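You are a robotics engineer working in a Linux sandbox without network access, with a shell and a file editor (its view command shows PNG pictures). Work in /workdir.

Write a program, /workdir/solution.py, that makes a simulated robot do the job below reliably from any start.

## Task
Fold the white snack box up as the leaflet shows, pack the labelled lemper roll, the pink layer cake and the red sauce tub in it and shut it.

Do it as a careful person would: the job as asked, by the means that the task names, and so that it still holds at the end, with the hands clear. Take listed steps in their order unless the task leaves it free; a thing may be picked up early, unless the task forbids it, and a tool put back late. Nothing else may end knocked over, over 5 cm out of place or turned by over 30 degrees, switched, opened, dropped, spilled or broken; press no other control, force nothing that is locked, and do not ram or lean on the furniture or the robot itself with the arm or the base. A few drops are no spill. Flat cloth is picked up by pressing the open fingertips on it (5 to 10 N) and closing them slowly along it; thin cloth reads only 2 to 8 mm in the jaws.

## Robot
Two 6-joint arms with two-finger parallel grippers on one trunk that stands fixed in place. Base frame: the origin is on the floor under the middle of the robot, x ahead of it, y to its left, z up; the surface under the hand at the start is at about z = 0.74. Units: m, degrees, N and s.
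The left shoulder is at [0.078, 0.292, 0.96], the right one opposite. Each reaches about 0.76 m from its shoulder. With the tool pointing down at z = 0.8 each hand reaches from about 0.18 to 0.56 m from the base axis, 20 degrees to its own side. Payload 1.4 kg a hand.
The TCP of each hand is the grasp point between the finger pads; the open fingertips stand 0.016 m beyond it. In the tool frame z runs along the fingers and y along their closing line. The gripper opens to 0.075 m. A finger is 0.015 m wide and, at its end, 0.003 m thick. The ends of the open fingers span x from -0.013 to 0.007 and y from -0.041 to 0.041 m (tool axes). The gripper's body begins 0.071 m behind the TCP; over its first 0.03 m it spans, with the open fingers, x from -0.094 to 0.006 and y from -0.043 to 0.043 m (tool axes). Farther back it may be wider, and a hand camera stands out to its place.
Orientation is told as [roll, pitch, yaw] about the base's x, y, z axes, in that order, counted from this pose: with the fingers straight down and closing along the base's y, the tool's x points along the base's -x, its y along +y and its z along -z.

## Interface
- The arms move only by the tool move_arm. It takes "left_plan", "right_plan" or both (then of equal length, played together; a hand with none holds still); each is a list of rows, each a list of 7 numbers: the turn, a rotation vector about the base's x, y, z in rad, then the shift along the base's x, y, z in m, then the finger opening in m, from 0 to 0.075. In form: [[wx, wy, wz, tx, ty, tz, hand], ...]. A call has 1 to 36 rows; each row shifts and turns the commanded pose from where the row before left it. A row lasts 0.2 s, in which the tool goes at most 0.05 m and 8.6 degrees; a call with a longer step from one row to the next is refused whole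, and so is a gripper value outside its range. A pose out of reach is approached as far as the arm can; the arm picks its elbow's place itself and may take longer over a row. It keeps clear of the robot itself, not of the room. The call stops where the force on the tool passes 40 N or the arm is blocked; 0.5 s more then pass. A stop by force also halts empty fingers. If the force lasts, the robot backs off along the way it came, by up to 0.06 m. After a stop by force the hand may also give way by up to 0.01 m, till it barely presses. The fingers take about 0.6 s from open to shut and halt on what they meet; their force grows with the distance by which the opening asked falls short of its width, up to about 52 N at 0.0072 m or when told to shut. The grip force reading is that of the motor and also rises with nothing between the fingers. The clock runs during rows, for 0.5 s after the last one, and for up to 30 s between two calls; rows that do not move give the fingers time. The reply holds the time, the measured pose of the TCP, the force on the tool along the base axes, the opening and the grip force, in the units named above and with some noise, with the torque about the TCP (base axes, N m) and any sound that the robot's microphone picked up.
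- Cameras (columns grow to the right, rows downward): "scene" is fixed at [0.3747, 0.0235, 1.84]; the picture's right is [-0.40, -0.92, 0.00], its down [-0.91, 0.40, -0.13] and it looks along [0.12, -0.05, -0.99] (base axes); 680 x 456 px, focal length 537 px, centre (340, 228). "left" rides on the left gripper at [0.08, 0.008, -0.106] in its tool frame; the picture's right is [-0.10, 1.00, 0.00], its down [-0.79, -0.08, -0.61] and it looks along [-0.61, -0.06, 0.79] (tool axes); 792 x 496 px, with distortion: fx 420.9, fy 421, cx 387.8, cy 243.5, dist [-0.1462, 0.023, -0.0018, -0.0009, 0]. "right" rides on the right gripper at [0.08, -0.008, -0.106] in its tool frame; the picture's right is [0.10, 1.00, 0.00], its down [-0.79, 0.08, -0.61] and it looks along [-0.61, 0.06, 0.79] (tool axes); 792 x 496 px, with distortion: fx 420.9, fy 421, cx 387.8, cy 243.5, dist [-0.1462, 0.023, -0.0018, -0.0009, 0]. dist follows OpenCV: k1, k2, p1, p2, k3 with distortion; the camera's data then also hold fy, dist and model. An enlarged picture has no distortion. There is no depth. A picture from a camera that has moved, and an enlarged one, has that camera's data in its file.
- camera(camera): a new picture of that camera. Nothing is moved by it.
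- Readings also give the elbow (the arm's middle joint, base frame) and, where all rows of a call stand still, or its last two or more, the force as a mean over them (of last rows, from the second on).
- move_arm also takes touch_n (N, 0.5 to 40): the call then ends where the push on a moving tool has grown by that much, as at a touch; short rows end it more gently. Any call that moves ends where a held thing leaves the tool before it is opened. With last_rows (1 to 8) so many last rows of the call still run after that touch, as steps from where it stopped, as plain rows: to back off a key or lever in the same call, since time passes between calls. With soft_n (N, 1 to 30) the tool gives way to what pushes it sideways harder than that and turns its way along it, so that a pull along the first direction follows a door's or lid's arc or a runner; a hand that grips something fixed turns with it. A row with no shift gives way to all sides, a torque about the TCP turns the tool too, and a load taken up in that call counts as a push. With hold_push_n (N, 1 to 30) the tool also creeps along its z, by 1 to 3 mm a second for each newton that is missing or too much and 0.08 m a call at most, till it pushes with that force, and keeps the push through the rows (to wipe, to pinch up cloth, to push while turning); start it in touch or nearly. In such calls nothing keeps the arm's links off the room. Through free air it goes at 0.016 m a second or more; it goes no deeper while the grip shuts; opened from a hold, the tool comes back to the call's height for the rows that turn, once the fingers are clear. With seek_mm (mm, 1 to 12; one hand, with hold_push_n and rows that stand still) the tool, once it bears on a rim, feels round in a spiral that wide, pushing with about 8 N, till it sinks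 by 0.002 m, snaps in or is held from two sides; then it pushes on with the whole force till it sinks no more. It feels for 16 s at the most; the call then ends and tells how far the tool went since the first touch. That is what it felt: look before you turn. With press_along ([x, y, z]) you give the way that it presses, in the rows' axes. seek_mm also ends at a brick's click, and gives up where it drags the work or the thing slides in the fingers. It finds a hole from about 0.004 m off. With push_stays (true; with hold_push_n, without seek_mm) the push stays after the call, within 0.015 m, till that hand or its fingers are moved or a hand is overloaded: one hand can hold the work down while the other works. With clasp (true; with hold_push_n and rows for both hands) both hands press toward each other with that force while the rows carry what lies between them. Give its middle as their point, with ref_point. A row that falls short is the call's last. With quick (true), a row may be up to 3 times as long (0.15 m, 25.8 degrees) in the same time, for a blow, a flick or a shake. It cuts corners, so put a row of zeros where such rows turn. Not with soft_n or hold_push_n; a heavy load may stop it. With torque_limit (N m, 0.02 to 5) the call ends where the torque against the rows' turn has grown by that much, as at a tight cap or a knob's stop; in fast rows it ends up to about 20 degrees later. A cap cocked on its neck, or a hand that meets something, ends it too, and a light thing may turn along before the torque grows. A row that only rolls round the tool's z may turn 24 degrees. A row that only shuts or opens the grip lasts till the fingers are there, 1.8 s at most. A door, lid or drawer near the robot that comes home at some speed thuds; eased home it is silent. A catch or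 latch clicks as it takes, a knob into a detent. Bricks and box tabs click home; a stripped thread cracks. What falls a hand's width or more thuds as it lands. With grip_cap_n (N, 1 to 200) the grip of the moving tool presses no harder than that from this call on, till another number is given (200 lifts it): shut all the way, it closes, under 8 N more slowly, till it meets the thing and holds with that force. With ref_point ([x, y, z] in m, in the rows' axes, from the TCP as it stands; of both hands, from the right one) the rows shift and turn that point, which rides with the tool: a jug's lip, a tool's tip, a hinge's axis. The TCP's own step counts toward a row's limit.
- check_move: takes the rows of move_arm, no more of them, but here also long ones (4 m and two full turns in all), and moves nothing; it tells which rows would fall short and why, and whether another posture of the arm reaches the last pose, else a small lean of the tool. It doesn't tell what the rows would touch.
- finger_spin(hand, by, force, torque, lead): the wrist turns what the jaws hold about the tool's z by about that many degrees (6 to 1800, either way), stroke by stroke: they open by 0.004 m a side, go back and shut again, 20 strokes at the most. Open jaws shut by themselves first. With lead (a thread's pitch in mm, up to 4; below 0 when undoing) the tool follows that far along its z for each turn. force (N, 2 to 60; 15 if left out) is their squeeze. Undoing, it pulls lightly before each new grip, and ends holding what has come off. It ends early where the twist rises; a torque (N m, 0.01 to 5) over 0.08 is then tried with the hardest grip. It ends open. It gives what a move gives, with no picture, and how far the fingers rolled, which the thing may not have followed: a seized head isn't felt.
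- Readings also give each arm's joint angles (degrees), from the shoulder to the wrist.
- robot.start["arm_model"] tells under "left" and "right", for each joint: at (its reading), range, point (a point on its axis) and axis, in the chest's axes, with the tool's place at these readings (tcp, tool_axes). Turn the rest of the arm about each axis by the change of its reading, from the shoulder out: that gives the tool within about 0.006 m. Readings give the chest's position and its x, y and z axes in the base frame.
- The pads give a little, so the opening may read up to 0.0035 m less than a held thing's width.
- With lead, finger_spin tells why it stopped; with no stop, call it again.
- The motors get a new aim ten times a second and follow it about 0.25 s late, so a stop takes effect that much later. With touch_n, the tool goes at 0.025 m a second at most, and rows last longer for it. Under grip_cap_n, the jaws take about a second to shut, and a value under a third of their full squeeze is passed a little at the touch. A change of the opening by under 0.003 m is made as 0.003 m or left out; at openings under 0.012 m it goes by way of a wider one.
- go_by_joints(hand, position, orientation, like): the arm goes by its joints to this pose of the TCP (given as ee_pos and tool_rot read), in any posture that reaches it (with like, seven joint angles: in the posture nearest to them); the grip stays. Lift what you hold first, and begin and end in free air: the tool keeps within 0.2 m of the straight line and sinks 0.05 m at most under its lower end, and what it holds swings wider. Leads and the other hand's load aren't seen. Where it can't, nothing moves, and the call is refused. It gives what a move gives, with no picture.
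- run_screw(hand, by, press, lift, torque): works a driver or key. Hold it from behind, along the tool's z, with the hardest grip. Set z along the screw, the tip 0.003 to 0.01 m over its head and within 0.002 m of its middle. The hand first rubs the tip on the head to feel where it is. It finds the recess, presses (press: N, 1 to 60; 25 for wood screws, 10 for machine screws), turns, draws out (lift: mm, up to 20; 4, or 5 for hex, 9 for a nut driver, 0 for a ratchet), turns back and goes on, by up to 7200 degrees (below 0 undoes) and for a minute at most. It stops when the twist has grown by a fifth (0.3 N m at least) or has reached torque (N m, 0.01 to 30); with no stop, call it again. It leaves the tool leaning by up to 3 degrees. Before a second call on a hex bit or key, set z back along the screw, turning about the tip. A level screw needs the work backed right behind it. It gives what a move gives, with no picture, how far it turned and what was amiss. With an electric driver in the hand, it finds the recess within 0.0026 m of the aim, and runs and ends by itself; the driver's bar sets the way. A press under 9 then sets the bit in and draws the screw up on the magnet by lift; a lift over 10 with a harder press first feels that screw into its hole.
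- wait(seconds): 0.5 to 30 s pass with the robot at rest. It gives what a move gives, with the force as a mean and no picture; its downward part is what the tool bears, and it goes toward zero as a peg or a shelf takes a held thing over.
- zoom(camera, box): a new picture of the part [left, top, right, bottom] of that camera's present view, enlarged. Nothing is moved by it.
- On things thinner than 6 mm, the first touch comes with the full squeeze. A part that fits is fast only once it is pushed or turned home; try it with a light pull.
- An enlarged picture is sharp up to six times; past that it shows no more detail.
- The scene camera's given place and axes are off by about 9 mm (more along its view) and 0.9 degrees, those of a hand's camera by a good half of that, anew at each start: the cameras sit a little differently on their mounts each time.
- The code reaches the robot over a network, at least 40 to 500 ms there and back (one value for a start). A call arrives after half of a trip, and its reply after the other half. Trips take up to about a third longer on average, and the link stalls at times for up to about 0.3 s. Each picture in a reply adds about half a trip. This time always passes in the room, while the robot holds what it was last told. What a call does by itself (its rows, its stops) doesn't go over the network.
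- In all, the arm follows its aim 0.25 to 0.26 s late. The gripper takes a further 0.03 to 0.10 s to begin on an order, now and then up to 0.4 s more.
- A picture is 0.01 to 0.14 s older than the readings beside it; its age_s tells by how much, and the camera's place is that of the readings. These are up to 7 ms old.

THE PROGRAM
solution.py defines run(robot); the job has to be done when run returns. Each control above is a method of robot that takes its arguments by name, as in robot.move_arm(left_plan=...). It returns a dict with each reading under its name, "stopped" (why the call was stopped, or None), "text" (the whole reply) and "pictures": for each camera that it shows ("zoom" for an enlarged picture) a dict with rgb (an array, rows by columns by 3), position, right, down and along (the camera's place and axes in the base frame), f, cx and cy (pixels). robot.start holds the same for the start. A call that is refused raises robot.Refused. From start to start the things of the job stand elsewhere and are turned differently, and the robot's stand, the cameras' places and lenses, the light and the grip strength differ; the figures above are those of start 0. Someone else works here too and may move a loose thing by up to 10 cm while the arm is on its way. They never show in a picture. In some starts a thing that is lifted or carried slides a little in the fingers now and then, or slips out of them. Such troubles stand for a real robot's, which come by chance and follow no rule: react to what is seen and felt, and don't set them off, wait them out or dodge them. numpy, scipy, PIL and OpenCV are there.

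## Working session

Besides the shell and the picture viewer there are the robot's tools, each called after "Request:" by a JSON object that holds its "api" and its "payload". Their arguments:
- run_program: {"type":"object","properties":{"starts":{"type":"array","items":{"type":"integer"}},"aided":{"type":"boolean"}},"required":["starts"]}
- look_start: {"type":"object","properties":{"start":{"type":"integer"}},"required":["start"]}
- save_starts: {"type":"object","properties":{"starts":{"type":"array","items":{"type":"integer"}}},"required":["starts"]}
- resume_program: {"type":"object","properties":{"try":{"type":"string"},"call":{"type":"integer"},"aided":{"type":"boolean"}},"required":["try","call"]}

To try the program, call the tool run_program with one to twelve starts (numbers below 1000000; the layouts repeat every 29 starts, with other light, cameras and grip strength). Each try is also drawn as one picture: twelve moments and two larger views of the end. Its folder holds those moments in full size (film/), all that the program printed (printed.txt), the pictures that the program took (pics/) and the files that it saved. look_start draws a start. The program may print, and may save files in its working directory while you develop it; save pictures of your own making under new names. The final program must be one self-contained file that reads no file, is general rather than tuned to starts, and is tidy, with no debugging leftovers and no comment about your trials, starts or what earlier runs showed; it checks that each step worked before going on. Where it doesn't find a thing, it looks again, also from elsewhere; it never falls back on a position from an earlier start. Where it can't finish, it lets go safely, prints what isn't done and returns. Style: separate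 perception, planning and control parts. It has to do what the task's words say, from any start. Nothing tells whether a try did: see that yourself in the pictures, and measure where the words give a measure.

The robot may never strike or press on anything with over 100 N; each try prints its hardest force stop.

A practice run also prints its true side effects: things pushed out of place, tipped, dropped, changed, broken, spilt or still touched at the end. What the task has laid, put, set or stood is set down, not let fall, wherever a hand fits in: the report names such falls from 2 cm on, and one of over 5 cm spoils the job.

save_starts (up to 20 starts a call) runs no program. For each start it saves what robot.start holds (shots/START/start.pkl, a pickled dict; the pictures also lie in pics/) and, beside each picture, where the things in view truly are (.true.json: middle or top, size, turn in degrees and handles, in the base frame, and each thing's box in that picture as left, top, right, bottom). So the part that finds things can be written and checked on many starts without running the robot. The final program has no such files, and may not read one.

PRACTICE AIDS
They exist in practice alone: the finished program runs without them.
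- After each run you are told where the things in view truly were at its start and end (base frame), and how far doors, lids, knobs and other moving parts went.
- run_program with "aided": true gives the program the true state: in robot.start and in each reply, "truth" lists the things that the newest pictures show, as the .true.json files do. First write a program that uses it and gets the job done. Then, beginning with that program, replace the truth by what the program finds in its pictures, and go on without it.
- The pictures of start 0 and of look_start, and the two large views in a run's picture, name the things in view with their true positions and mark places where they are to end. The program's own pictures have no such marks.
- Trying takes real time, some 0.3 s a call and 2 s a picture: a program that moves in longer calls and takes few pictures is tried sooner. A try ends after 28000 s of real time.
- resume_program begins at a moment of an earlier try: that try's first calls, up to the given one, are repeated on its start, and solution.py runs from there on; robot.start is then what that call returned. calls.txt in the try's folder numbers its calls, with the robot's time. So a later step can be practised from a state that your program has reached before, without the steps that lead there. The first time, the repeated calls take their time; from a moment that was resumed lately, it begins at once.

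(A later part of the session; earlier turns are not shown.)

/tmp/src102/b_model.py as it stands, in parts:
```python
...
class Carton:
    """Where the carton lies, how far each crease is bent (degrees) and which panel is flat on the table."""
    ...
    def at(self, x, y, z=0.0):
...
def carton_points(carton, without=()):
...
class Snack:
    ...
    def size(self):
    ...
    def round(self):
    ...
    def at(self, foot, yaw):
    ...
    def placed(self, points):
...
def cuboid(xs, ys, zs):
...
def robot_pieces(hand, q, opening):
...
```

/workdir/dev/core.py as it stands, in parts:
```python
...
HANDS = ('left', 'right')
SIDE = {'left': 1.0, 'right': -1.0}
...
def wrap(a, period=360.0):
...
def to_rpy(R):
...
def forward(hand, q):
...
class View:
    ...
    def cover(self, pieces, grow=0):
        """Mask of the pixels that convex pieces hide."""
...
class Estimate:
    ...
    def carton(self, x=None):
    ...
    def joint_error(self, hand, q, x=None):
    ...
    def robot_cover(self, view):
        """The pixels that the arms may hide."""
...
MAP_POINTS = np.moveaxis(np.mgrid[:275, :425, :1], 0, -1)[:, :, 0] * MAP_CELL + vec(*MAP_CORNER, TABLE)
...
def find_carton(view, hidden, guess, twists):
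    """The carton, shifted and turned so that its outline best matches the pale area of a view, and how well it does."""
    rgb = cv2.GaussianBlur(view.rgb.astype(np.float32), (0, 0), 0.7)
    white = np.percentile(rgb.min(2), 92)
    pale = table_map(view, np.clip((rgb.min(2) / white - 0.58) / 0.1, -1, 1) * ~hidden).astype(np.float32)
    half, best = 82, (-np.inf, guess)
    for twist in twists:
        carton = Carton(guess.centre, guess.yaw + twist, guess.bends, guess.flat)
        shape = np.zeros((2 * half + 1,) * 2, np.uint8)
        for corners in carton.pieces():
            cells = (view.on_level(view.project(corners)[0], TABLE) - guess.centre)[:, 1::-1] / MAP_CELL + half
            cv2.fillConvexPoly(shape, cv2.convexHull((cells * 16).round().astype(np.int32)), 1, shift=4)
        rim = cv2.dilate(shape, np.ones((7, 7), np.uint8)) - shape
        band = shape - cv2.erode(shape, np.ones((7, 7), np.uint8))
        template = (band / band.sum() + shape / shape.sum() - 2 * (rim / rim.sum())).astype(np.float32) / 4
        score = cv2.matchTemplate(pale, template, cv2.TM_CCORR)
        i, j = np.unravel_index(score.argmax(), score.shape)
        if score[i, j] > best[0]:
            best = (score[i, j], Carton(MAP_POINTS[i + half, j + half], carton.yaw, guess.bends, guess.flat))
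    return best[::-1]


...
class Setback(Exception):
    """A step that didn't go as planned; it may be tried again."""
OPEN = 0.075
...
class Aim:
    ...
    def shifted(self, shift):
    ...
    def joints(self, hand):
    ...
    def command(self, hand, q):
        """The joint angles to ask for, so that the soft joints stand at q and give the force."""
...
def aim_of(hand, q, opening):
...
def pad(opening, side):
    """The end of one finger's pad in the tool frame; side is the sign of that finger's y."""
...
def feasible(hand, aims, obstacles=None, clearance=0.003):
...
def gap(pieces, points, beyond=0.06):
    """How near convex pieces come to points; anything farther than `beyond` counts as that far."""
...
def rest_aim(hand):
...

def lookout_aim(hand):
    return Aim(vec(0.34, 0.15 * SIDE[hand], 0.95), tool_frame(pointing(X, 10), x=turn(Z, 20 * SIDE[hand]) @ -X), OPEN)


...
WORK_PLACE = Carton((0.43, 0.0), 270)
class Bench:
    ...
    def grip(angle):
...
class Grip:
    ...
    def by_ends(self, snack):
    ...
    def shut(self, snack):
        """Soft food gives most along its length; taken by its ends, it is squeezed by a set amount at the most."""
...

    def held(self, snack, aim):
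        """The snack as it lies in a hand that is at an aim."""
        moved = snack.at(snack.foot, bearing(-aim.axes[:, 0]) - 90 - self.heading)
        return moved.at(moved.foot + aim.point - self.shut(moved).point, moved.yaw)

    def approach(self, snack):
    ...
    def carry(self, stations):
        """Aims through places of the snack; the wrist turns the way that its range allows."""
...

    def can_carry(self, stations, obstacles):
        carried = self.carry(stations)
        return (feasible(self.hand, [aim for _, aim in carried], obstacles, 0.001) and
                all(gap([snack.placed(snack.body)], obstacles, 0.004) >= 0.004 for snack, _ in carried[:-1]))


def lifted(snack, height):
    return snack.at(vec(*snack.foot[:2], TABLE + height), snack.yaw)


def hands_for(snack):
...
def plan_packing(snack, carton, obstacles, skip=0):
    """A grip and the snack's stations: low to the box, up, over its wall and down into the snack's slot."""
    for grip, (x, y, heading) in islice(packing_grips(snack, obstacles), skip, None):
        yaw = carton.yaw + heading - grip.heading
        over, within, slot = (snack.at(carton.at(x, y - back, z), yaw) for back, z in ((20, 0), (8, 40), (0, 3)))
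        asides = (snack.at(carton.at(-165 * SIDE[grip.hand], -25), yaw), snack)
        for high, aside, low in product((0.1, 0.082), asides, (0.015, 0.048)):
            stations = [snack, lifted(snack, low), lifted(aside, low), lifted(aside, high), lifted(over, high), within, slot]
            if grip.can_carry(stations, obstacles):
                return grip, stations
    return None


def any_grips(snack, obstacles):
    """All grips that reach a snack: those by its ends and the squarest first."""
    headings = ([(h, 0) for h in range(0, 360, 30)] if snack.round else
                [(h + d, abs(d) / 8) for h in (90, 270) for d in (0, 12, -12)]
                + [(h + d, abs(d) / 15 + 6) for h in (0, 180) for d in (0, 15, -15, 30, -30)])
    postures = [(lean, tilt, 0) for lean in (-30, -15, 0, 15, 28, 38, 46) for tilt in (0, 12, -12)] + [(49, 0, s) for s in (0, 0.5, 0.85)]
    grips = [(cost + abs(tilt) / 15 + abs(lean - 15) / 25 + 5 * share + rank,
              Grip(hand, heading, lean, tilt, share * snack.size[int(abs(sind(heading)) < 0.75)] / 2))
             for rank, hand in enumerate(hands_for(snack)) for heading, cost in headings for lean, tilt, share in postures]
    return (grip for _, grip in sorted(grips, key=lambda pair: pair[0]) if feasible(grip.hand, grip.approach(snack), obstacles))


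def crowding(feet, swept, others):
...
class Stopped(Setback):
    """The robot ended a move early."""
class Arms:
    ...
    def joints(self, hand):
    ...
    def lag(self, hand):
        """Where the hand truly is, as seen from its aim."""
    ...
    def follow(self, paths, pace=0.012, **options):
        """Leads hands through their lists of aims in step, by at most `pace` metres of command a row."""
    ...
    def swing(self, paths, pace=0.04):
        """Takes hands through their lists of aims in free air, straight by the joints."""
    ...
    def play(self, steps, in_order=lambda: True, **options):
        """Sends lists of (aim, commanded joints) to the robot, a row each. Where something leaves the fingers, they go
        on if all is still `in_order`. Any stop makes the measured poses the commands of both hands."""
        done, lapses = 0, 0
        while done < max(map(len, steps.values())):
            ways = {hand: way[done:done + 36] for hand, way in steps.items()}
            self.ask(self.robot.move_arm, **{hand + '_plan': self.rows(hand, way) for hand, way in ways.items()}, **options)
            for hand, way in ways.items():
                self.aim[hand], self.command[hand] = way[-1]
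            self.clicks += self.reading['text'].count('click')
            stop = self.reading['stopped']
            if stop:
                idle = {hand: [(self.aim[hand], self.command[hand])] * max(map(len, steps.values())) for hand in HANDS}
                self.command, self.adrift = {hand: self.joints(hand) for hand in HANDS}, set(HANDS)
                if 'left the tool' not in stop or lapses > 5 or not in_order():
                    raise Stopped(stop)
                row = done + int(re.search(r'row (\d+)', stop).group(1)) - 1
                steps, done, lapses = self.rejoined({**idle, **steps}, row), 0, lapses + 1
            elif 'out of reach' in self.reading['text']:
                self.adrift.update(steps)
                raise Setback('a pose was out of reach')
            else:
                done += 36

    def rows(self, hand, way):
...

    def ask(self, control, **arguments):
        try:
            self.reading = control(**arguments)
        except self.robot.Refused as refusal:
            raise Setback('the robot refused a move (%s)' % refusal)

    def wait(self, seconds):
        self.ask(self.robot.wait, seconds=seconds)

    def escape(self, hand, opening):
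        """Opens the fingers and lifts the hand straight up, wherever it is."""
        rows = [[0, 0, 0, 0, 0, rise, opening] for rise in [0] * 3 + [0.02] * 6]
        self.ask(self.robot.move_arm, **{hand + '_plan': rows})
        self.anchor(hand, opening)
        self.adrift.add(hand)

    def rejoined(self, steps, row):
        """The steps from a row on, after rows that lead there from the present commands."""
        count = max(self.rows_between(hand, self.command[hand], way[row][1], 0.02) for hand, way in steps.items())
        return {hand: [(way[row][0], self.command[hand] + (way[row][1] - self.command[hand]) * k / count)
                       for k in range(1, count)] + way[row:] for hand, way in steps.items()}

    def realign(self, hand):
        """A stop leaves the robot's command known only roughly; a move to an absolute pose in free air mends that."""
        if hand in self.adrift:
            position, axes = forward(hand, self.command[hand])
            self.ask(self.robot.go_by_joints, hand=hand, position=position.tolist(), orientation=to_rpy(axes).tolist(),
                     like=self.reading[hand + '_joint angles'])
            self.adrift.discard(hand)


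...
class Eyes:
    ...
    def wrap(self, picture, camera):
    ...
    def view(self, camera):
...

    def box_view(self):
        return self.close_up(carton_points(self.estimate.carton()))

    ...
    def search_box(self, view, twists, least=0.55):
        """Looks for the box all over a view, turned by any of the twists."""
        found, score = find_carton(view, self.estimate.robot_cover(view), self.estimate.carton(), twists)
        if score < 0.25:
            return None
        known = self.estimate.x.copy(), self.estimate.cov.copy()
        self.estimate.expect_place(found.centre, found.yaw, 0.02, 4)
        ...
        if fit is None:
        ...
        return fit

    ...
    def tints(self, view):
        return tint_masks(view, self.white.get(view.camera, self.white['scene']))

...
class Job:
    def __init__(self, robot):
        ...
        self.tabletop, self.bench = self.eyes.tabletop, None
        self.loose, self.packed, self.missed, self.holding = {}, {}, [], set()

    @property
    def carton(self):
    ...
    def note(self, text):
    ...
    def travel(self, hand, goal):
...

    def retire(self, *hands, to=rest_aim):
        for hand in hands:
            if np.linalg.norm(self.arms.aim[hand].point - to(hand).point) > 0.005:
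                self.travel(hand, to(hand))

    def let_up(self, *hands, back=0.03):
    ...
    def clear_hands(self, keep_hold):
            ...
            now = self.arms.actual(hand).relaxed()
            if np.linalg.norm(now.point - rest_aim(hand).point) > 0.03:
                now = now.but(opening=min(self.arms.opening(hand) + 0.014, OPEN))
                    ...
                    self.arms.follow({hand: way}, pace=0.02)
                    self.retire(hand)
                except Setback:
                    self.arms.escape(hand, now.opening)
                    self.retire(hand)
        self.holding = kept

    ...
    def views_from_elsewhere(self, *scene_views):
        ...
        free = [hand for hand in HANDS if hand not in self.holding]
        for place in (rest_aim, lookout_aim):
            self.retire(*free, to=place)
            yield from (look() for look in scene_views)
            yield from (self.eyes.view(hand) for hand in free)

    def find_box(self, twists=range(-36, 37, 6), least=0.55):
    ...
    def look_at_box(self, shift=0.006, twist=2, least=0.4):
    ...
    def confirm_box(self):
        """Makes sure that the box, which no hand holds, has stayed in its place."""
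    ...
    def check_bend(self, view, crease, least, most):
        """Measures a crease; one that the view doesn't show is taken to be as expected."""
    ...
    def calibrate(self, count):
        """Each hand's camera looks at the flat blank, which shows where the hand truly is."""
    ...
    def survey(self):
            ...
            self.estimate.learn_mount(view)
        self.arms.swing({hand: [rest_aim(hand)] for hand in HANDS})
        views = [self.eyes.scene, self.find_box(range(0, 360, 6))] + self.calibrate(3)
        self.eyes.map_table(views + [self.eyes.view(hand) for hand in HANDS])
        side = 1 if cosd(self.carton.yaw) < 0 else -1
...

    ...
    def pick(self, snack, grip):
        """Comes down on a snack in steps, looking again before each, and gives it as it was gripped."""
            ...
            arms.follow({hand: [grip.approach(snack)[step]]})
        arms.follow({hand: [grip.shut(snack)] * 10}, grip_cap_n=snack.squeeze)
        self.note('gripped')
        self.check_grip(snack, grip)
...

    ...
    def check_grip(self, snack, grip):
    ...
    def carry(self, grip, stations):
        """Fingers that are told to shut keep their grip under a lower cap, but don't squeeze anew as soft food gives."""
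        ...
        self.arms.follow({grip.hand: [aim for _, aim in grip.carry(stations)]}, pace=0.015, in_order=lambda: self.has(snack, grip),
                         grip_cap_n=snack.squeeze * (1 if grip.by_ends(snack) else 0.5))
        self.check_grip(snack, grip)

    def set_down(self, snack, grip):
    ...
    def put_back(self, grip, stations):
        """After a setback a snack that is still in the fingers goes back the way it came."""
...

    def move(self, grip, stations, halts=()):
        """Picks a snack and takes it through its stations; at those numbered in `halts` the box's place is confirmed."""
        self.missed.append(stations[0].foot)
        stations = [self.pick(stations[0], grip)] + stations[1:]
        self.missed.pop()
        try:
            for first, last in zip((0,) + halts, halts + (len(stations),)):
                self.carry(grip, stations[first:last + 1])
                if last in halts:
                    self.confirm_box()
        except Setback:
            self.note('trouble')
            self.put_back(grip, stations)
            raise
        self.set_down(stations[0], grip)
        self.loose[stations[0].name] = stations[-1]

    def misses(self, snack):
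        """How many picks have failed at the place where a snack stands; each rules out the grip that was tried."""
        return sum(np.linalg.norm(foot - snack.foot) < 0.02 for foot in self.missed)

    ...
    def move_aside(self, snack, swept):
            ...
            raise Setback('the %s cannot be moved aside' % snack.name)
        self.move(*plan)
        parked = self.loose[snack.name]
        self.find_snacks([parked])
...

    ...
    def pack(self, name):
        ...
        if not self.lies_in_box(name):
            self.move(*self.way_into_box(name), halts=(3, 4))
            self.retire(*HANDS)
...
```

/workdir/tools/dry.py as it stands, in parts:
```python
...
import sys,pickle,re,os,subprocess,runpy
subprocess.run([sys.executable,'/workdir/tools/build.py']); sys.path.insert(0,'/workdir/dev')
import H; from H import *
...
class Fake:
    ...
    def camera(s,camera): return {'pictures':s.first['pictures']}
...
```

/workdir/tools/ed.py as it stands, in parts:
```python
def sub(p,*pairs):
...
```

```bash
cd /workdir; rm -rf /tmp/src104; cp -r src /tmp/src104; cat tools/ed.py; cat > /tmp/e1.py <<'E'
import sys; sys.path.insert(0,'/workdir/tools')
from ed import sub
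sub('e','''        """Sends lists of (aim, commanded joints) to the robot, a row each. Where something leaves the fingers, they go
        on if all is still `in_order`. Any stop makes the measured poses the commands of both hands."""
        done, lapses = 0, 0
        while done < max(map(len, steps.values())):
            ways = {hand: way[done:done + 36] for hand, way in steps.items()}
            self.ask(self.robot.move_arm, **{hand + '_plan': self.rows(hand, way) for hand, way in ways.items()}, **options)
            for hand, way in ways.items():
                self.aim[hand], self.command[hand] = way[-1]
            self.clicks += self.reading['text'].count('click')
            stop = self.reading['stopped']
            if stop:
                idle = {hand: [(self.aim[hand], self.command[hand])] * max(map(len, steps.values())) for hand in HANDS}
                self.command, self.adrift = {hand: self.joints(hand) for hand in HANDS}, set(HANDS)
                if 'left the tool' not in stop or lapses > 5 or not in_order():
                    raise Stopped(stop)
                row = done + int(re.search(r'row (\\d+)', stop).group(1)) - 1
                steps, done, lapses = self.rejoined({**idle, **steps}, row), 0, lapses + 1
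            elif 'out of reach' in self.reading['text']:
                self.adrift.update(steps)
                raise Setback('a pose was out of reach')
            else:
                done += 36
''','''        """Sends lists of (aim, commanded joints) to the robot, a row each. Where something leaves the fingers, they go
        on if all is still `in_order`."""
        done, lapses = 0, 0
        while done < max(map(len, steps.values())):
            idle = {hand: [(self.aim[hand], self.command[hand])] * max(map(len, steps.values())) for hand in HANDS}
            ways = {hand: way[done:done + 36] for hand, way in steps.items()}
            plans = {hand + '_plan': self.rows(hand, way) for hand, way in ways.items()}
            stop = self.ask(self.robot.move_arm, **plans, **options)
            self.aim.update({hand: way[-1][0] for hand, way in ways.items()})
            if stop:
                if 'left the tool' not in stop or lapses > 5 or not in_order():
                    raise Stopped(stop)
                row = done + int(re.search(r'row (\\d+)', stop).group(1)) - 1
                steps, done, lapses = self.rejoined({**idle, **steps}, row), 0, lapses + 1
                continue
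            self.command.update({hand: way[-1][1] for hand, way in ways.items()})
            if 'out of reach' in self.reading['text']:
                self.adrift.update(steps)
                raise Setback('a pose was out of reach')
            done += 36
''','''    def ask(self, control, **arguments):
        try:
            self.reading = control(**arguments)
        except self.robot.Refused as refusal:
            raise Setback('the robot refused a move (%s)' % refusal)

    def wait(self, seconds):
        self.ask(self.robot.wait, seconds=seconds)
''','''    def ask(self, control, **arguments):
        """Makes a call and tells why it was stopped, if it was. A stop makes the measured poses the commands of both hands."""
        try:
            self.reading = control(**arguments)
        except self.robot.Refused as refusal:
            raise Setback('the robot refused a move (%s)' % refusal)
        self.clicks += self.reading['text'].count('click')
        if self.reading['stopped']:
            self.command, self.adrift = {hand: self.joints(hand) for hand in HANDS}, set(HANDS)
        return self.reading['stopped']

    def wait(self, seconds):
        if self.ask(self.robot.wait, seconds=seconds):
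            raise Stopped(self.reading['stopped'])

    def settle(self, hand):
        """Friction leaves a free hand short of its aim; asking for as much more brings it there."""
        q, aim = self.joints(hand), self.aim[hand]
        position, axes = forward(hand, q + self.estimate.joint_error(hand, q))
        self.follow({hand: [aim.shifted(np.clip(aim.point - position - axes @ aim.offset, -0.005, 0.005))]})
''','''        if hand in self.adrift:
            position, axes = forward(hand, self.command[hand])
            self.ask(self.robot.go_by_joints, hand=hand, position=position.tolist(), orientation=to_rpy(axes).tolist(),
                     like=self.reading[hand + '_joint angles'])
            self.adrift.discard(hand)
''','''        if hand in self.adrift or np.linalg.norm(self.lag(hand)) > 0.025:
            position, axes = forward(hand, self.command[hand])
            if self.ask(self.robot.go_by_joints, hand=hand, position=position.tolist(), orientation=to_rpy(axes).tolist(),
                        like=self.reading[hand + '_joint angles']):
                raise Stopped(self.reading['stopped'])
            self.adrift.discard(hand)
''')
sub('c','''    """The carton, shifted and turned so that its outline best matches the pale area of a view, and how well it does."""''',
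'''    """The carton, shifted and turned so that its outline best matches the pale area of a view; None unless it matches
    well, and clearly better than the other way round."""''',
'''    half, best = 82, (-np.inf, guess)
''','''    half, matches = 82, []
''','''        if score[i, j] > best[0]:
            best = (score[i, j], Carton(MAP_POINTS[i + half, j + half], carton.yaw, guess.bends, guess.flat))
    return best[::-1]
''','''        matches.append((score[i, j], Carton(MAP_POINTS[i + half, j + half], carton.yaw, guess.bends, guess.flat)))
    score, best = max(matches, key=lambda pair: pair[0])
    rivals = [1.25 * other for other, carton in matches if abs(wrap(carton.yaw - best.yaw)) > 90]
    return best if score > max(rivals + [0.25]) else None
''')
sub('f','''        found, score = find_carton(view, self.estimate.robot_cover(view), self.estimate.carton(), twists)
        if score < 0.25:
''','''        found = find_carton(view, self.estimate.robot_cover(view), self.estimate.carton(), twists)
        if found is None:
''','''self.white.get(view.camera, self.white['scene']))''','''self.white.get(view.camera, np.percentile(view.rgb, 92, axis=(0, 1))))''',
'''    def box_view(self):
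''','''    def shadow(self, hand, aim):
        """The share of the work's area that an arm at an aim hides from the scene camera."""
        area = self.scene.cover([WORK_PLACE.centre + cuboid((-0.16, 0.22), (-0.26, 0.26), (0,))])
        return self.scene.cover(robot_pieces(hand, aim.joints(hand), aim.opening), 5)[area].mean()

    def box_view(self):
''')
sub('d','''def lookout_aim(hand):
''','''def raised_aim(hand):
    """Here an arm is clear of the sight of a scene camera that stands low at its side."""
    return aim_of(hand, np.radians([15, -20, 90, 60, 90, 0]), OPEN)


def lookout_aim(hand):
''','''    def held(self, snack, aim):
''','''    def bite(self, snack):
        """How far the higher fingertip comes down the snack's side."""
        aim = self.aim(snack, 0)
        tips = [aim.point + aim.axes @ (pad(aim.opening, side) - aim.offset) for side in (1, -1)]
        return snack.foot[2] + snack.size[2] - max(tip[2] for tip in tips)

    def held(self, snack, aim):
''','''    def can_carry(self, stations, obstacles):
        carried = self.carry(stations)
        return (feasible(self.hand, [aim for _, aim in carried], obstacles, 0.001) and
                all(gap([snack.placed(snack.body)], obstacles, 0.004) >= 0.004 for snack, _ in carried[:-1]))
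''','''    def can_carry(self, stations, obstacles):
        carried = self.carry(stations)
        return (feasible(self.hand, [aim for _, aim in carried], obstacles, 0.001) and
                all(gap([snack.placed(snack.body)], obstacles, 0.004) >= 0.004 for snack, _ in carried[:-1]))

    def passes(self, stations, points, berth):
        """Whether the arm keeps a berth from some points on its way through the stations."""
        return all(gap(robot_pieces(self.hand, aim.joints(self.hand), aim.opening), points, berth) >= berth
                   for _, aim in self.carry(stations))
''','''        asides = (snack.at(carton.at(-165 * SIDE[grip.hand], -25), yaw), snack)
        for high, aside, low in product((0.1, 0.082), asides, (0.015, 0.048)):
            stations = [snack, lifted(snack, low), lifted(aside, low), lifted(aside, high), lifted(over, high), within, slot]
            if grip.can_carry(stations, obstacles):
                return grip, stations
''','''        asides = [snack.at(carton.at(-x * SIDE[grip.hand], y), yaw) for x, y in ((165, -25), (200, -35))] + [snack]
        for berth, high, aside, low in product((0.025, 0.012), (0.1, 0.082), asides, (0.015, 0.048)):
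            stations = [snack, lifted(snack, low), lifted(aside, low), lifted(aside, high), lifted(over, high), within, slot]
            if grip.can_carry(stations, obstacles) and grip.passes(stations[:4], carton_points(carton), berth):
                return grip, stations
''','''    postures = [(lean, tilt, 0) for lean in (-30, -15, 0, 15, 28, 38, 46) for tilt in (0, 12, -12)] + [(49, 0, s) for s in (0, 0.5, 0.85)]
    grips = [(cost + abs(tilt) / 15 + abs(lean - 15) / 25 + 5 * share + rank,
''','''    postures = ([(lean, tilt, 0) for lean in (-30, -15, 0, 15, 28, 38, 46) for tilt in (0, 6, -6, 12, -12)]
                + [(49, 0, share) for share in (0, 0.5, 0.85)])
    grips = [(cost + abs(tilt) / 10 + abs(lean - 15) / 25 + 24 * share ** 2 + rank,
''','''    return (grip for _, grip in sorted(grips, key=lambda pair: pair[0]) if feasible(grip.hand, grip.approach(snack), obstacles))
''','''    return (grip for _, grip in sorted(grips, key=lambda pair: pair[0])
            if grip.bite(snack) > 0.006 and feasible(grip.hand, grip.approach(snack), obstacles))
''')
sub('g','''        self.loose, self.packed, self.missed, self.holding = {}, {}, [], set()
''','''        self.loose, self.packed, self.missed, self.holding = {}, {}, [], set()
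        self.homes = {hand: raised_aim(hand) if self.eyes.shadow(hand, rest_aim(hand)) > 0.3 else rest_aim(hand) for hand in HANDS}
''','''    def retire(self, *hands, to=rest_aim):
        for hand in hands:
            if np.linalg.norm(self.arms.aim[hand].point - to(hand).point) > 0.005:
                self.travel(hand, to(hand))
''','''    def retire(self, *hands, to=None):
        for hand in hands:
            goal = to(hand) if to else self.homes[hand]
            if np.linalg.norm(self.arms.aim[hand].point - goal.point) > 0.005:
                self.travel(hand, goal)
''','''now.point - rest_aim(hand).point) > 0.03''','''now.point - self.homes[hand].point) > 0.03''',
'''        for place in (rest_aim, lookout_aim):
            self.retire(*free, to=place)
            yield from (look() for look in scene_views)
            yield from (self.eyes.view(hand) for hand in free)
''','''        for from_afar, from_near in ((None, rest_aim), (lookout_aim, lookout_aim)):
            self.retire(*free, to=from_afar)
            yield from (look() for look in scene_views)
            self.retire(*free, to=from_near)
            yield from (self.eyes.view(hand) for hand in free)
''','''        self.arms.swing({hand: [rest_aim(hand)] for hand in HANDS})
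        views = [self.eyes.scene, self.find_box(range(0, 360, 6))] + self.calibrate(3)
''','''        self.arms.swing({hand: [self.homes[hand]] for hand in HANDS})
        views = [self.eyes.scene, self.find_box(range(0, 360, 6))] + self.calibrate(3)
        self.retire(*HANDS, to=rest_aim)
''','''        arms.follow({hand: [grip.shut(snack)] * 10}, grip_cap_n=snack.squeeze)
''','''        arms.settle(hand)
        arms.follow({hand: [grip.shut(snack)] * 10}, grip_cap_n=snack.squeeze)
''','''                         grip_cap_n=snack.squeeze * (1 if grip.by_ends(snack) else 0.5))
        self.check_grip(snack, grip)
''','''                         grip_cap_n=snack.squeeze * (1 if grip.by_ends(snack) else 0.5))
''','''    def move(self, grip, stations, halts=()):
        """Picks a snack and takes it through its stations; at those numbered in `halts` the box's place is confirmed."""
        self.missed.append(stations[0].foot)
        stations = [self.pick(stations[0], grip)] + stations[1:]
        self.missed.pop()
        try:
            for first, last in zip((0,) + halts, halts + (len(stations),)):
                self.carry(grip, stations[first:last + 1])
                if last in halts:
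                    self.confirm_box()
        except Setback:
            self.note('trouble')
            self.put_back(grip, stations)
            raise
        self.set_down(stations[0], grip)
        self.loose[stations[0].name] = stations[-1]

    def misses(self, snack):
        """How many picks have failed at the place where a snack stands; each rules out the grip that was tried."""
''','''    def move(self, grip, stations, halts, check=lambda: None):
        """Picks a snack and takes it through its stations; at those numbered in `halts` the grip and more are checked."""
        self.missed.append(stations[0].foot)
        snack = self.pick(stations[0], grip)
        stations = [snack] + stations[1:]
        try:
            for first, last in zip((0,) + halts, halts):
                self.carry(grip, stations[first:last + 1])
                self.check_grip(snack, grip)
                check()
            self.carry(grip, stations[halts[-1]:])
        except Setback:
            self.note('trouble')
            self.put_back(grip, stations)
            raise
        self.set_down(snack, grip)
        self.loose[snack.name] = stations[-1]
        self.missed.pop()

    def misses(self, snack):
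        """How many moves have failed from the place where a snack stands; each rules out the grip that was tried."""
''','''        self.move(*plan)
''','''        self.move(*plan, halts=(2,))
''','''halts=(3, 4))''','''halts=(3, 4), check=self.confirm_box)''',
'''        self.retire(hand)
        self.look_at_box()

    def take_box''','''        self.retire(hand)
        self.look_at_box()
        self.check_bend(self.eyes.box_view(), 'back', 40, 90)

    def take_box''')
E
python3 /tmp/e1.py; python3 tools/build.py; sed -i 's/C0,sc=find_carton(v,hid,Carton((0.45,0),LAY\[n\]\[.box.\]\[1\]),\[0\]);/C0=find_carton(v,hid,Carton((0.45,0),LAY[n]["box"][1]),[0]) or Carton(*LAY[n]["box"]);/' tools/plans.py; grep -n "def cuboid" -A3 src/b_model.py; sed -n '/^class Snack/,/^SNACKS/p' src/b_model.py; grep -n -A3 "^SNACKS" src/b_model.py; (timeout 550 python3 tools/plans.py 2>&1 | tail -32)
```

```text
def sub(p,*pairs):
    p='/workdir/src/'+[f for f in __import__('os').listdir('/workdir/src') if f.startswith(p)][0]; s=open(p).read()
    for a,b in zip(pairs[::2],pairs[1::2]):
        assert s.count(a)==1,(p,a,s.count(a)); s=s.replace(a,b)
    open(p,'w').write(s)
199:def cuboid(xs, ys, zs):
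200-    return np.array([(x, y, z) for x in xs for y in ys for z in zs], float)
201-
202-
class Snack:
    """Shape and colours of a thing to pack, the grip that it bears (N), and where it stands."""

    def __init__(self, name, body, face, colour, face_colour, squeeze, foot=0 * Z, yaw=0.0):
        self.name, self.body, self.face, self.colour, self.face_colour = name, body, face, colour, face_colour
        self.squeeze, self.foot, self.yaw = squeeze, foot, yaw

    @property
    def size(self):
        return np.ptp(self.body, axis=0) * MM

    @property
    def round(self):
        return abs(self.size[0] - self.size[1]) < MM

    def at(self, foot, yaw):
        return Snack(**{**vars(self), 'foot': np.array(foot, float), 'yaw': yaw})

    def placed(self, points):
        return points * MM @ rot_z(np.radians(self.yaw)).T + self.foot

    def points(self):
        return piece_points([self.placed(self.body)])


SNACKS = [Snack('lemper roll', np.vstack([prism(oblong(38, 60), 7, 27), prism(oblong(26, 58), 0, 34)]),
190:SNACKS = [Snack('lemper roll', np.vstack([prism(oblong(38, 60), 7, 27), prism(oblong(26, 58), 0, 34)]),
191-                prism(oblong(29, 56), 34), 'green', 'pale', 2.5),
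192-          Snack('layer cake', prism(oblong(32, 60), 0, 22), prism(oblong(32, 60), 22), 'pink', 'pink', 2.0),
193-          Snack('sauce tub', np.vstack([prism(disc(47), 22, 26), prism(disc(40), 0)]), prism(disc(36), 26), 'red', 'pale', 4.5)]
0 side 1 back 0 | 0:l h90 l0 t0 z12 crowd0 | 1:l h90 l15 t0 z12 crowd0 | 2:r h120 l15 t0 z12 crowd0 | slide 4/4 | pack l38 l21 r31 1/0/0s
1 side -1 back 0 | 0:l h270 l15 t0 z12 crowd0 | 1:l h270 l15 t0 z12 crowd0 | 2:r h30 l15 t0 z12 crowd0 | slide 7/9 3/3 | pack l38 l21 r31 1/1/0s
2 side 1 back 0 | 0:l h90 l28 t-6 z12 crowd0 | 1:l h270 l15 t0 z12 crowd0 | slide 14/14 | pack l38 l21 r31 1/1/0s
3 side 1 back 0 | 0:l h90 l15 t0 z12 crowd0 | 1:r h195 l49 t0 z30 crowd0 | slide 13/13 3/3 | pack l38 r21 r31 1/1/0s
4 side 1 back 0 | 0:l h90 l15 t0 z12 crowd0 | 1:l h0 l28 t0 z12 crowd0 | slide 8/8 | pack l38 l21 r31 1/1/0s
5 side -1 back 0 | 0:l h90 l-30 t0 z45 crowd0 | 1:l h90 l-30 t0 z45 crowd0 | slide 10/10 | pack l38 l21 r31 1/1/0s
6 side -1 back 0 | 0:l h90 l15 t0 z12 crowd0 | 1:l h270 l15 t0 z12 crowd0 | slide 11/11 | pack l38 l21 r31 1/1/0s
7 side 1 back 0 | 0:l h90 l15 t0 z12 crowd0 | 1:l h90 l28 t0 z12 crowd0 | slide 14/14 | pack l38 l21 r31 6/1/0s
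8 side -1 back 0 | 0:l h90 l15 t0 z12 crowd0 | 1:l h90 l15 t0 z30 crowd0 | slide 10/16 7/7 | pack l38 l21 r31 1/2/0s
9 side 1 back 0 | 0:l h90 l28 t0 z12 crowd0 | 1:l h270 l15 t0 z12 crowd0 | slide 16/16 | pack l38 l21 r31 1/1/0s
10 side 1 back 0 | 0:l h270 l-30 t0 z12 crowd0 | 1:l h90 l15 t0 z12 crowd0 | 2:r h120 l15 t0 z12 crowd0 | slide 7/11 5/5 | pack l38 l21 r31 1/2/0s
11 side 1 back 0 | 0:l h258 l46 t-12 z12 crowd0 | 1:l h90 l15 t0 z12 crowd0 | slide 13/16 4/4 | pack l38 l21 r31 1/1/0s
12 side -1 back 0 | 0:l h270 l15 t0 z12 crowd0 | 1:l h90 l28 t0 z12 crowd0 | slide 10/10 | pack l38 l21 r31 1/1/0s
13 side 1 back 5 | 0:l h270 l28 t0 z12 crowd0 | 1:l h270 l15 t0 z12 crowd0 | slide 11/11 2/2 | pack l38 l21 r31 1/1/0s
14 side 1 back 0 | 0:l h90 l0 t0 z12 crowd0 | 1:l h270 l15 t0 z30 crowd0 | 2:r h0 l15 t0 z12 crowd0 | slide 8/8 | pack l38 l21 r31 1/1/0s
15 side -1 back 0 | 0:l h270 l15 t0 z12 crowd0 | 1:l h90 l15 t0 z12 crowd0 | slide 7/13 7/7 | pack l38 l21 r31 1/2/0s
16 side -1 back 0 | 0:l h90 l15 t0 z12 crowd0 | 1:l h270 l15 t0 z12 crowd0 | 2:r h0 l15 t0 z12 crowd0 | slide 7/7 | pack l38 l21 r31 1/1/0s
17 side 1 back 0 | 0:l h180 l46 t0 z12 crowd0 | 1:l h90 l15 t0 z12 crowd0 | slide 13/13 | pack l38 l21 r31 1/1/0s
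18 side -1 back 0 | 0:l h78 l46 t-6 z12 crowd0 | 1:l h90 l15 t0 z30 crowd0 | slide 7/13 7/7 | pack l38 l21 r31 4/2/0s
19 side 1 back 0 | 0:l h270 l15 t0 z12 crowd0 | 1:l h270 l15 t0 z12 crowd0 | 2:r h60 l15 t0 z12 crowd0 | slide 8/8 | pack l38 l21 r31 1/1/1s
20 side 1 back 0 | 0:l h90 l15 t0 z12 crowd0 | 1:l h270 l15 t0 z12 crowd0 | slide 13/13 | pack l38 l21 r31 1/1/0s
21 side -1 back 0 | 0:l h270 l15 t0 z12 crowd0 | 1:l h270 l15 t0 z12 crowd0 | slide 8/14 7/7 | pack l38 l21 r31 1/2/0s
22 side -1 back 0 | 0:l h90 l15 t0 z12 crowd0 | 1:l h90 l15 t0 z12 crowd0 | slide 11/11 | pack l38 l21 r31 1/1/0s
23 side -1 back 0 | 0:l h90 l15 t0 z12 crowd0 | 1:l h90 l28 t0 z12 crowd0 | 2:r h0 l15 t0 z12 crowd0 | slide 8/16 9/9 | pack l38 l21 r31 1/2/0s
24 side -1 back 0 | 0:l h270 l15 t0 z12 crowd0 | 1:l h282 l49 t0 z12 crowd0 | slide 8/14 7/7 | pack l38 l21 r31 1/1/0s
25 side 1 back 0 | 0:l h270 l15 t0 z12 crowd0 | 2:r h0 l15 t0 z12 crowd0 | slide 4/4 | pack l38 l21 r31 1/0/0s
26 side 1 back 0 | 0:l h90 l15 t0 z12 crowd0 | 1:l h90 l28 t6 z12 crowd0 | slide 13/15 3/3 | pack l38 l21 r31 1/2/0s
27 side 1 back 0 | 0:l h270 l15 t0 z12 crowd0 | 1:l h90 l15 t0 z12 crowd0 | slide 10/10 | pack l38 l21 r31 1/1/0s
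28 side 1 back 0 | 0:l h90 l15 t0 z12 crowd0 | 1:l h90 l15 t0 z12 crowd0 | 2:r h0 l15 t0 z12 crowd0 | slide | pack l38 l21 r31 1/0/1s
```

```bash
cd /workdir; cp /tmp/stub.py solution.py; cat solution.py
```

```text
import sys,os; sys.path.insert(0,'/workdir/dev')
from R import *
def run(robot): main(robot)
```

Request:
{"api": "run_program", "payload": {"starts": [97,37,42,20,113,114,169,177,178,179,185,191], "aided": true}}

```text
start 97: the program ran to its end; ended at 767 s after 431 calls; force stops 0; side effects: none; picture: runs/105_start97/film.png
truly, at the start (base frame, m): white snack box middle [0.456, 0.023, 0.741], turned 123.0 degrees; labelled lemper roll middle [0.246, 0.284, 0.757], turned 25.0 degrees; white snack box inside top [0.453, 0.021, 0.743], turned 123.0 degrees; pink layer cake middle [0.537, 0.332, 0.751], turned 115.0 degrees; red sauce tub middle [0.28, -0.288, 0.753], turned 53.0 degrees; white snack box lid middle [0.299, -0.077, 0.741], turned to -0.0 degrees (shut 90.0, open 0.0); white snack box right inner wall middle [0.347, 0.194, 0.741], turned to 0.0 degrees (shut 90.0, open 0.0); white snack box right wall top middle [0.366, 0.164, 0.741], turned to 0.0 degrees (shut 90.0, open 0.0); white snack box right lid wing middle [0.239, 0.016, 0.741], turned to 0.0 degrees (shut 90.0, open 0.0); white snack box tuck flap middle [0.225, -0.125, 0.741], turned to -0.0 degrees (shut 90.0, open 0.0); white snack box right outer wall middle [0.386, 0.134, 0.741], turned to 0.0 degrees (shut 90.0, open 0.0); white snack box back wall middle [0.377, -0.027, 0.741], turned to -0.0 degrees (shut 90.0, open 0.0); white snack box right back ear middle [0.312, 0.077, 0.741], turned to 0.0 degrees (shut 90.0, open 0.0);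 white snack box right front ear middle [0.468, 0.176, 0.741], turned to -0.0 degrees (shut 90.0, open 0.0); white snack box left lid wing middle [0.359, -0.171, 0.741], turned to 0.0 degrees (shut 90.0, open 0.0); white snack box left back ear middle [0.444, -0.13, 0.741], turned to 0.0 degrees (shut 90.0, open 0.0)
truly, at the end (base frame, m): white snack box middle [0.418, 0.012, 0.741], turned -86.0 degrees; white snack box left wall top middle [0.411, 0.107, 0.807], turned to 87.4 degrees (shut 90.0, open 0.0); white snack box left front ear middle [0.377, 0.104, 0.773], turned to 89.5 degrees (shut 90.0, open 0.0); white snack box left outer wall middle [0.411, 0.11, 0.774], turned to 89.6 degrees (shut 90.0, open 0.0); white snack box right wall top middle [0.426, -0.083, 0.807], turned to 87.6 degrees (shut 90.0, open 0.0); white snack box left inner wall middle [0.412, 0.103, 0.775], turned to 92.0 degrees (shut 90.0, open 0.0); white snack box left lid wing middle [0.413, 0.099, 0.78], turned to 89.9 degrees (shut 90.0, open 0.0); white snack box right lid wing middle [0.425, -0.074, 0.78], turned to 91.3 degrees (shut 90.0, open 0.0); white snack box right outer wall middle [0.426, -0.086, 0.774], turned to 89.6 degrees (shut 90.0, open 0.0); white snack box right inner wall middle [0.425, -0.079, 0.775], turned to 91.7 degrees (shut 90.0, open 0.0); white snack box lid middle [0.419, 0.012, 0.804], turned to 91.0 degrees (shut 90.0, open 0.0); white snack box front wall middle [0.357, 0.007, 0.774], turned to 89.2 degrees (shut 90.0, open 0.0); white snack box tuck flap middle [0.36, 0.008, 0.773], turned to 88.6 degrees (shut 90.0, open 0.0)
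truly, parts that move: white snack box lid turns from 90 (shut) to 0 (open) degrees: -0 at the start, -5 to 91.1 on the way, 91 at the end; white snack box right inner wall turns from 90 (shut) to 0 (open) degrees: 0 at the start, 0 to 115.8 on the way, 91.7 at the end; white snack box right wall top turns from 90 (shut) to 0 (open) degrees: 0 at the start, 0 to 89.9 on the way, 87.6 at the end; white snack box right lid wing turns from 90 (shut) to 0 (open) degrees: 0 at the start, 0 to 172 on the way, 91.3 at the end; white snack box tuck flap turns from 90 (shut) to 0 (open) degrees: -0 at the start, -0 to 134.6 on the way, 88.6 at the end; white snack box right outer wall turns from 90 (shut) to 0 (open) degrees: 0 at the start, 0 to 90.3 on the way, 89.6 at the end; white snack box back wall turns from 90 (shut) to 0 (open) degrees: -0 at the start, -0 to 138.9 on the way, 91.2 at the end; white snack box right back ear turns from 90 (shut) to 0 (open) degrees: 0 at the start, 0 to 116.8 on the way, 89.5 at the end
ok | setbacks 4 | lid=91.0 flap=88.6?

start 37: the program ran to its end; ended at 778 s after 375 calls; force stops 0; side effects: none; picture: runs/105_start37/film.png
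truly, at the start (base frame, m): white snack box middle [0.346, -0.155, 0.741], turned -89.0 degrees; labelled lemper roll middle [0.389, 0.161, 0.757], turned 149.0 degrees; white snack box inside top [0.35, -0.155, 0.743], turned -89.0 degrees; pink layer cake middle [0.448, 0.078, 0.751], turned -124.0 degrees; red sauce tub middle [0.282, -0.449, 0.753], turned -166.0 degrees; white snack box left front ear middle [0.251, -0.035, 0.741], turned to -0.0 degrees (shut 90.0, open 0.0); white snack box left wall top middle [0.343, 0.012, 0.741], turned to 0.0 degrees (shut 90.0, open 0.0); white snack box left inner wall middle [0.342, 0.047, 0.741], turned to 0.0 degrees (shut 90.0, open 0.0); white snack box left outer wall middle [0.344, -0.024, 0.741], turned to 0.0 degrees (shut 90.0, open 0.0); white snack box right outer wall middle [0.349, -0.286, 0.741], turned to 0.0 degrees (shut 90.0, open 0.0); white snack box right front ear middle [0.256, -0.279, 0.741], turned to -0.0 degrees (shut 90.0, open 0.0); white snack box right wall top middle [0.35, -0.322, 0.741], turned to 0.0 degrees (shut 90.0, open 0.0); white snack box front wall middle [0.253, -0.157, 0.741], turned to 0.0 degrees (shut 90.0, open 0.0); white snack box left back ear middle [0.437, -0.031, 0.741], turned to 0.0 degrees (shut 90.0, open 0.0); white snack box right inner wall middle [0.35, -0.357, 0.741], turned to 0.0 degrees (shut 90.0, open 0.0); white snack box right back ear middle [0.441, -0.276, 0.741], turned to 0.0 degrees (shut 90.0, open 0.0)
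truly, at the end (base frame, m): white snack box middle [0.435, 0.005, 0.741], turned -87.0 degrees; white snack box left wall top middle [0.43, 0.1, 0.807], turned to 87.6 degrees (shut 90.0, open 0.0); white snack box left outer wall middle [0.43, 0.104, 0.774], turned to 89.6 degrees (shut 90.0, open 0.0); white snack box left inner wall middle [0.431, 0.097, 0.775], turned to 91.8 degrees (shut 90.0, open 0.0); white snack box left lid wing middle [0.431, 0.091, 0.78], turned to 91.6 degrees (shut 90.0, open 0.0); white snack box right wall top middle [0.439, -0.09, 0.807], turned to 90.0 degrees (shut 90.0, open 0.0); white snack box right lid wing middle [0.439, -0.08, 0.78], turned to 93.2 degrees (shut 90.0, open 0.0); white snack box right outer wall middle [0.439, -0.093, 0.774], turned to 89.6 degrees (shut 90.0, open 0.0); white snack box right inner wall middle [0.439, -0.086, 0.775], turned to 89.4 degrees (shut 90.0, open 0.0); white snack box lid middle [0.435, 0.005, 0.804], turned to 91.0 degrees (shut 90.0, open 0.0); white snack box front wall middle [0.373, 0.002, 0.774], turned to 89.2 degrees (shut 90.0, open 0.0); white snack box tuck flap middle [0.376, 0.003, 0.773], turned to 88.6 degrees (shut 90.0, open 0.0)
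truly, parts that move: white snack box left front ear turns from 90 (shut) to 0 (open) degrees: -0 at the start, -0 to 90.9 on the way, 89.5 at the end; white snack box left wall top turns from 90 (shut) to 0 (open) degrees: 0 at the start, 0 to 89.9 on the way, 87.6 at the end; white snack box left inner wall turns from 90 (shut) to 0 (open) degrees: 0 at the start, 0 to 119.5 on the way, 91.8 at the end; white snack box left outer wall turns from 90 (shut) to 0 (open) degrees: 0 at the start, 0 to 90.4 on the way, 89.6 at the end; white snack box right outer wall turns from 90 (shut) to 0 (open) degrees: 0 at the start, -1.8 to 90.3 on the way, 89.6 at the end; white snack box right front ear turns from 90 (shut) to 0 (open) degrees: -0 at the start, -1 to 93 on the way, 89.5 at the end; white snack box right wall top turns from 90 (shut) to 0 (open) degrees: 0 at the start, 0 to 92.6 on the way, 90 at the end; white snack box front wall turns from 90 (shut) to 0 (open) degrees: 0 at the start, -3.8 to 117.3 on the way, 89.2 at the end
ok | setbacks 0 | lid=91.0 flap=88.6

start 42: the program ran to its end; ended at 751 s after 449 calls; force stops 0; side effects: none; picture: runs/105_start42/film.png
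truly, at the start (base frame, m): white snack box middle [0.355, -0.19, 0.741], turned -180.0 degrees; labelled lemper roll middle [0.569, 0.079, 0.757], turned -8.0 degrees; white snack box inside top [0.355, -0.194, 0.743], turned -180.0 degrees; pink layer cake middle [0.422, 0.215, 0.751], turned -25.0 degrees; red sauce tub middle [0.399, -0.62, 0.753], turned -3.0 degrees; white snack box back wall middle [0.355, -0.284, 0.741], turned to -0.0 degrees (shut 90.0, open 0.0); white snack box right back ear middle [0.232, -0.283, 0.741], turned to 0.0 degrees (shut 90.0, open 0.0); white snack box right outer wall middle [0.224, -0.19, 0.741], turned to -0.0 degrees (shut 90.0, open 0.0); white snack box lid middle [0.355, -0.376, 0.741], turned to -0.0 degrees (shut 90.0, open 0.0); white snack box right wall top middle [0.188, -0.19, 0.741], turned to -0.0 degrees (shut 90.0, open 0.0); white snack box right lid wing middle [0.244, -0.377, 0.741], turned to 0.0 degrees (shut 90.0, open 0.0); white snack box front wall middle [0.355, -0.096, 0.741], turned to 0.0 degrees (shut 90.0, open 0.0); white snack box left back ear middle [0.477, -0.283, 0.741], turned to 0.0 degrees (shut 90.0, open 0.0); white snack box right front ear middle [0.232, -0.097, 0.741], turned to -0.0 degrees (shut 90.0, open 0.0); white snack box left outer wall middle [0.486, -0.19, 0.741], turned to 0.0 degrees (shut 90.0, open 0.0); white snack box left lid wing middle [0.466, -0.377, 0.741], turned to 0.0 degrees (shut 90.0, open 0.0)
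truly, at the end (base frame, m): white snack box middle [0.428, 0.014, 0.741], turned -87.0 degrees; white snack box left wall top middle [0.423, 0.109, 0.806], turned to 91.1 degrees (shut 90.0, open 0.0); white snack box left outer wall middle [0.422, 0.112, 0.774], turned to 89.6 degrees (shut 90.0, open 0.0); white snack box left inner wall middle [0.423, 0.105, 0.774], turned to 88.3 degrees (shut 90.0, open 0.0); white snack box right wall top middle [0.433, -0.081, 0.807], turned to 88.5 degrees (shut 90.0, open 0.0); white snack box left lid wing middle [0.423, 0.101, 0.78], turned to 89.8 degrees (shut 90.0, open 0.0); white snack box right lid wing middle [0.433, -0.072, 0.78], turned to 93.1 degrees (shut 90.0, open 0.0); white snack box right outer wall middle [0.433, -0.084, 0.774], turned to 89.6 degrees (shut 90.0, open 0.0); white snack box right inner wall middle [0.433, -0.077, 0.775], turned to 90.9 degrees (shut 90.0, open 0.0); white snack box lid middle [0.428, 0.014, 0.804], turned to 91.0 degrees (shut 90.0, open 0.0); white snack box front wall middle [0.366, 0.011, 0.774], turned to 89.2 degrees (shut 90.0, open 0.0); white snack box tuck flap middle [0.369, 0.011, 0.773], turned to 88.6 degrees (shut 90.0, open 0.0)
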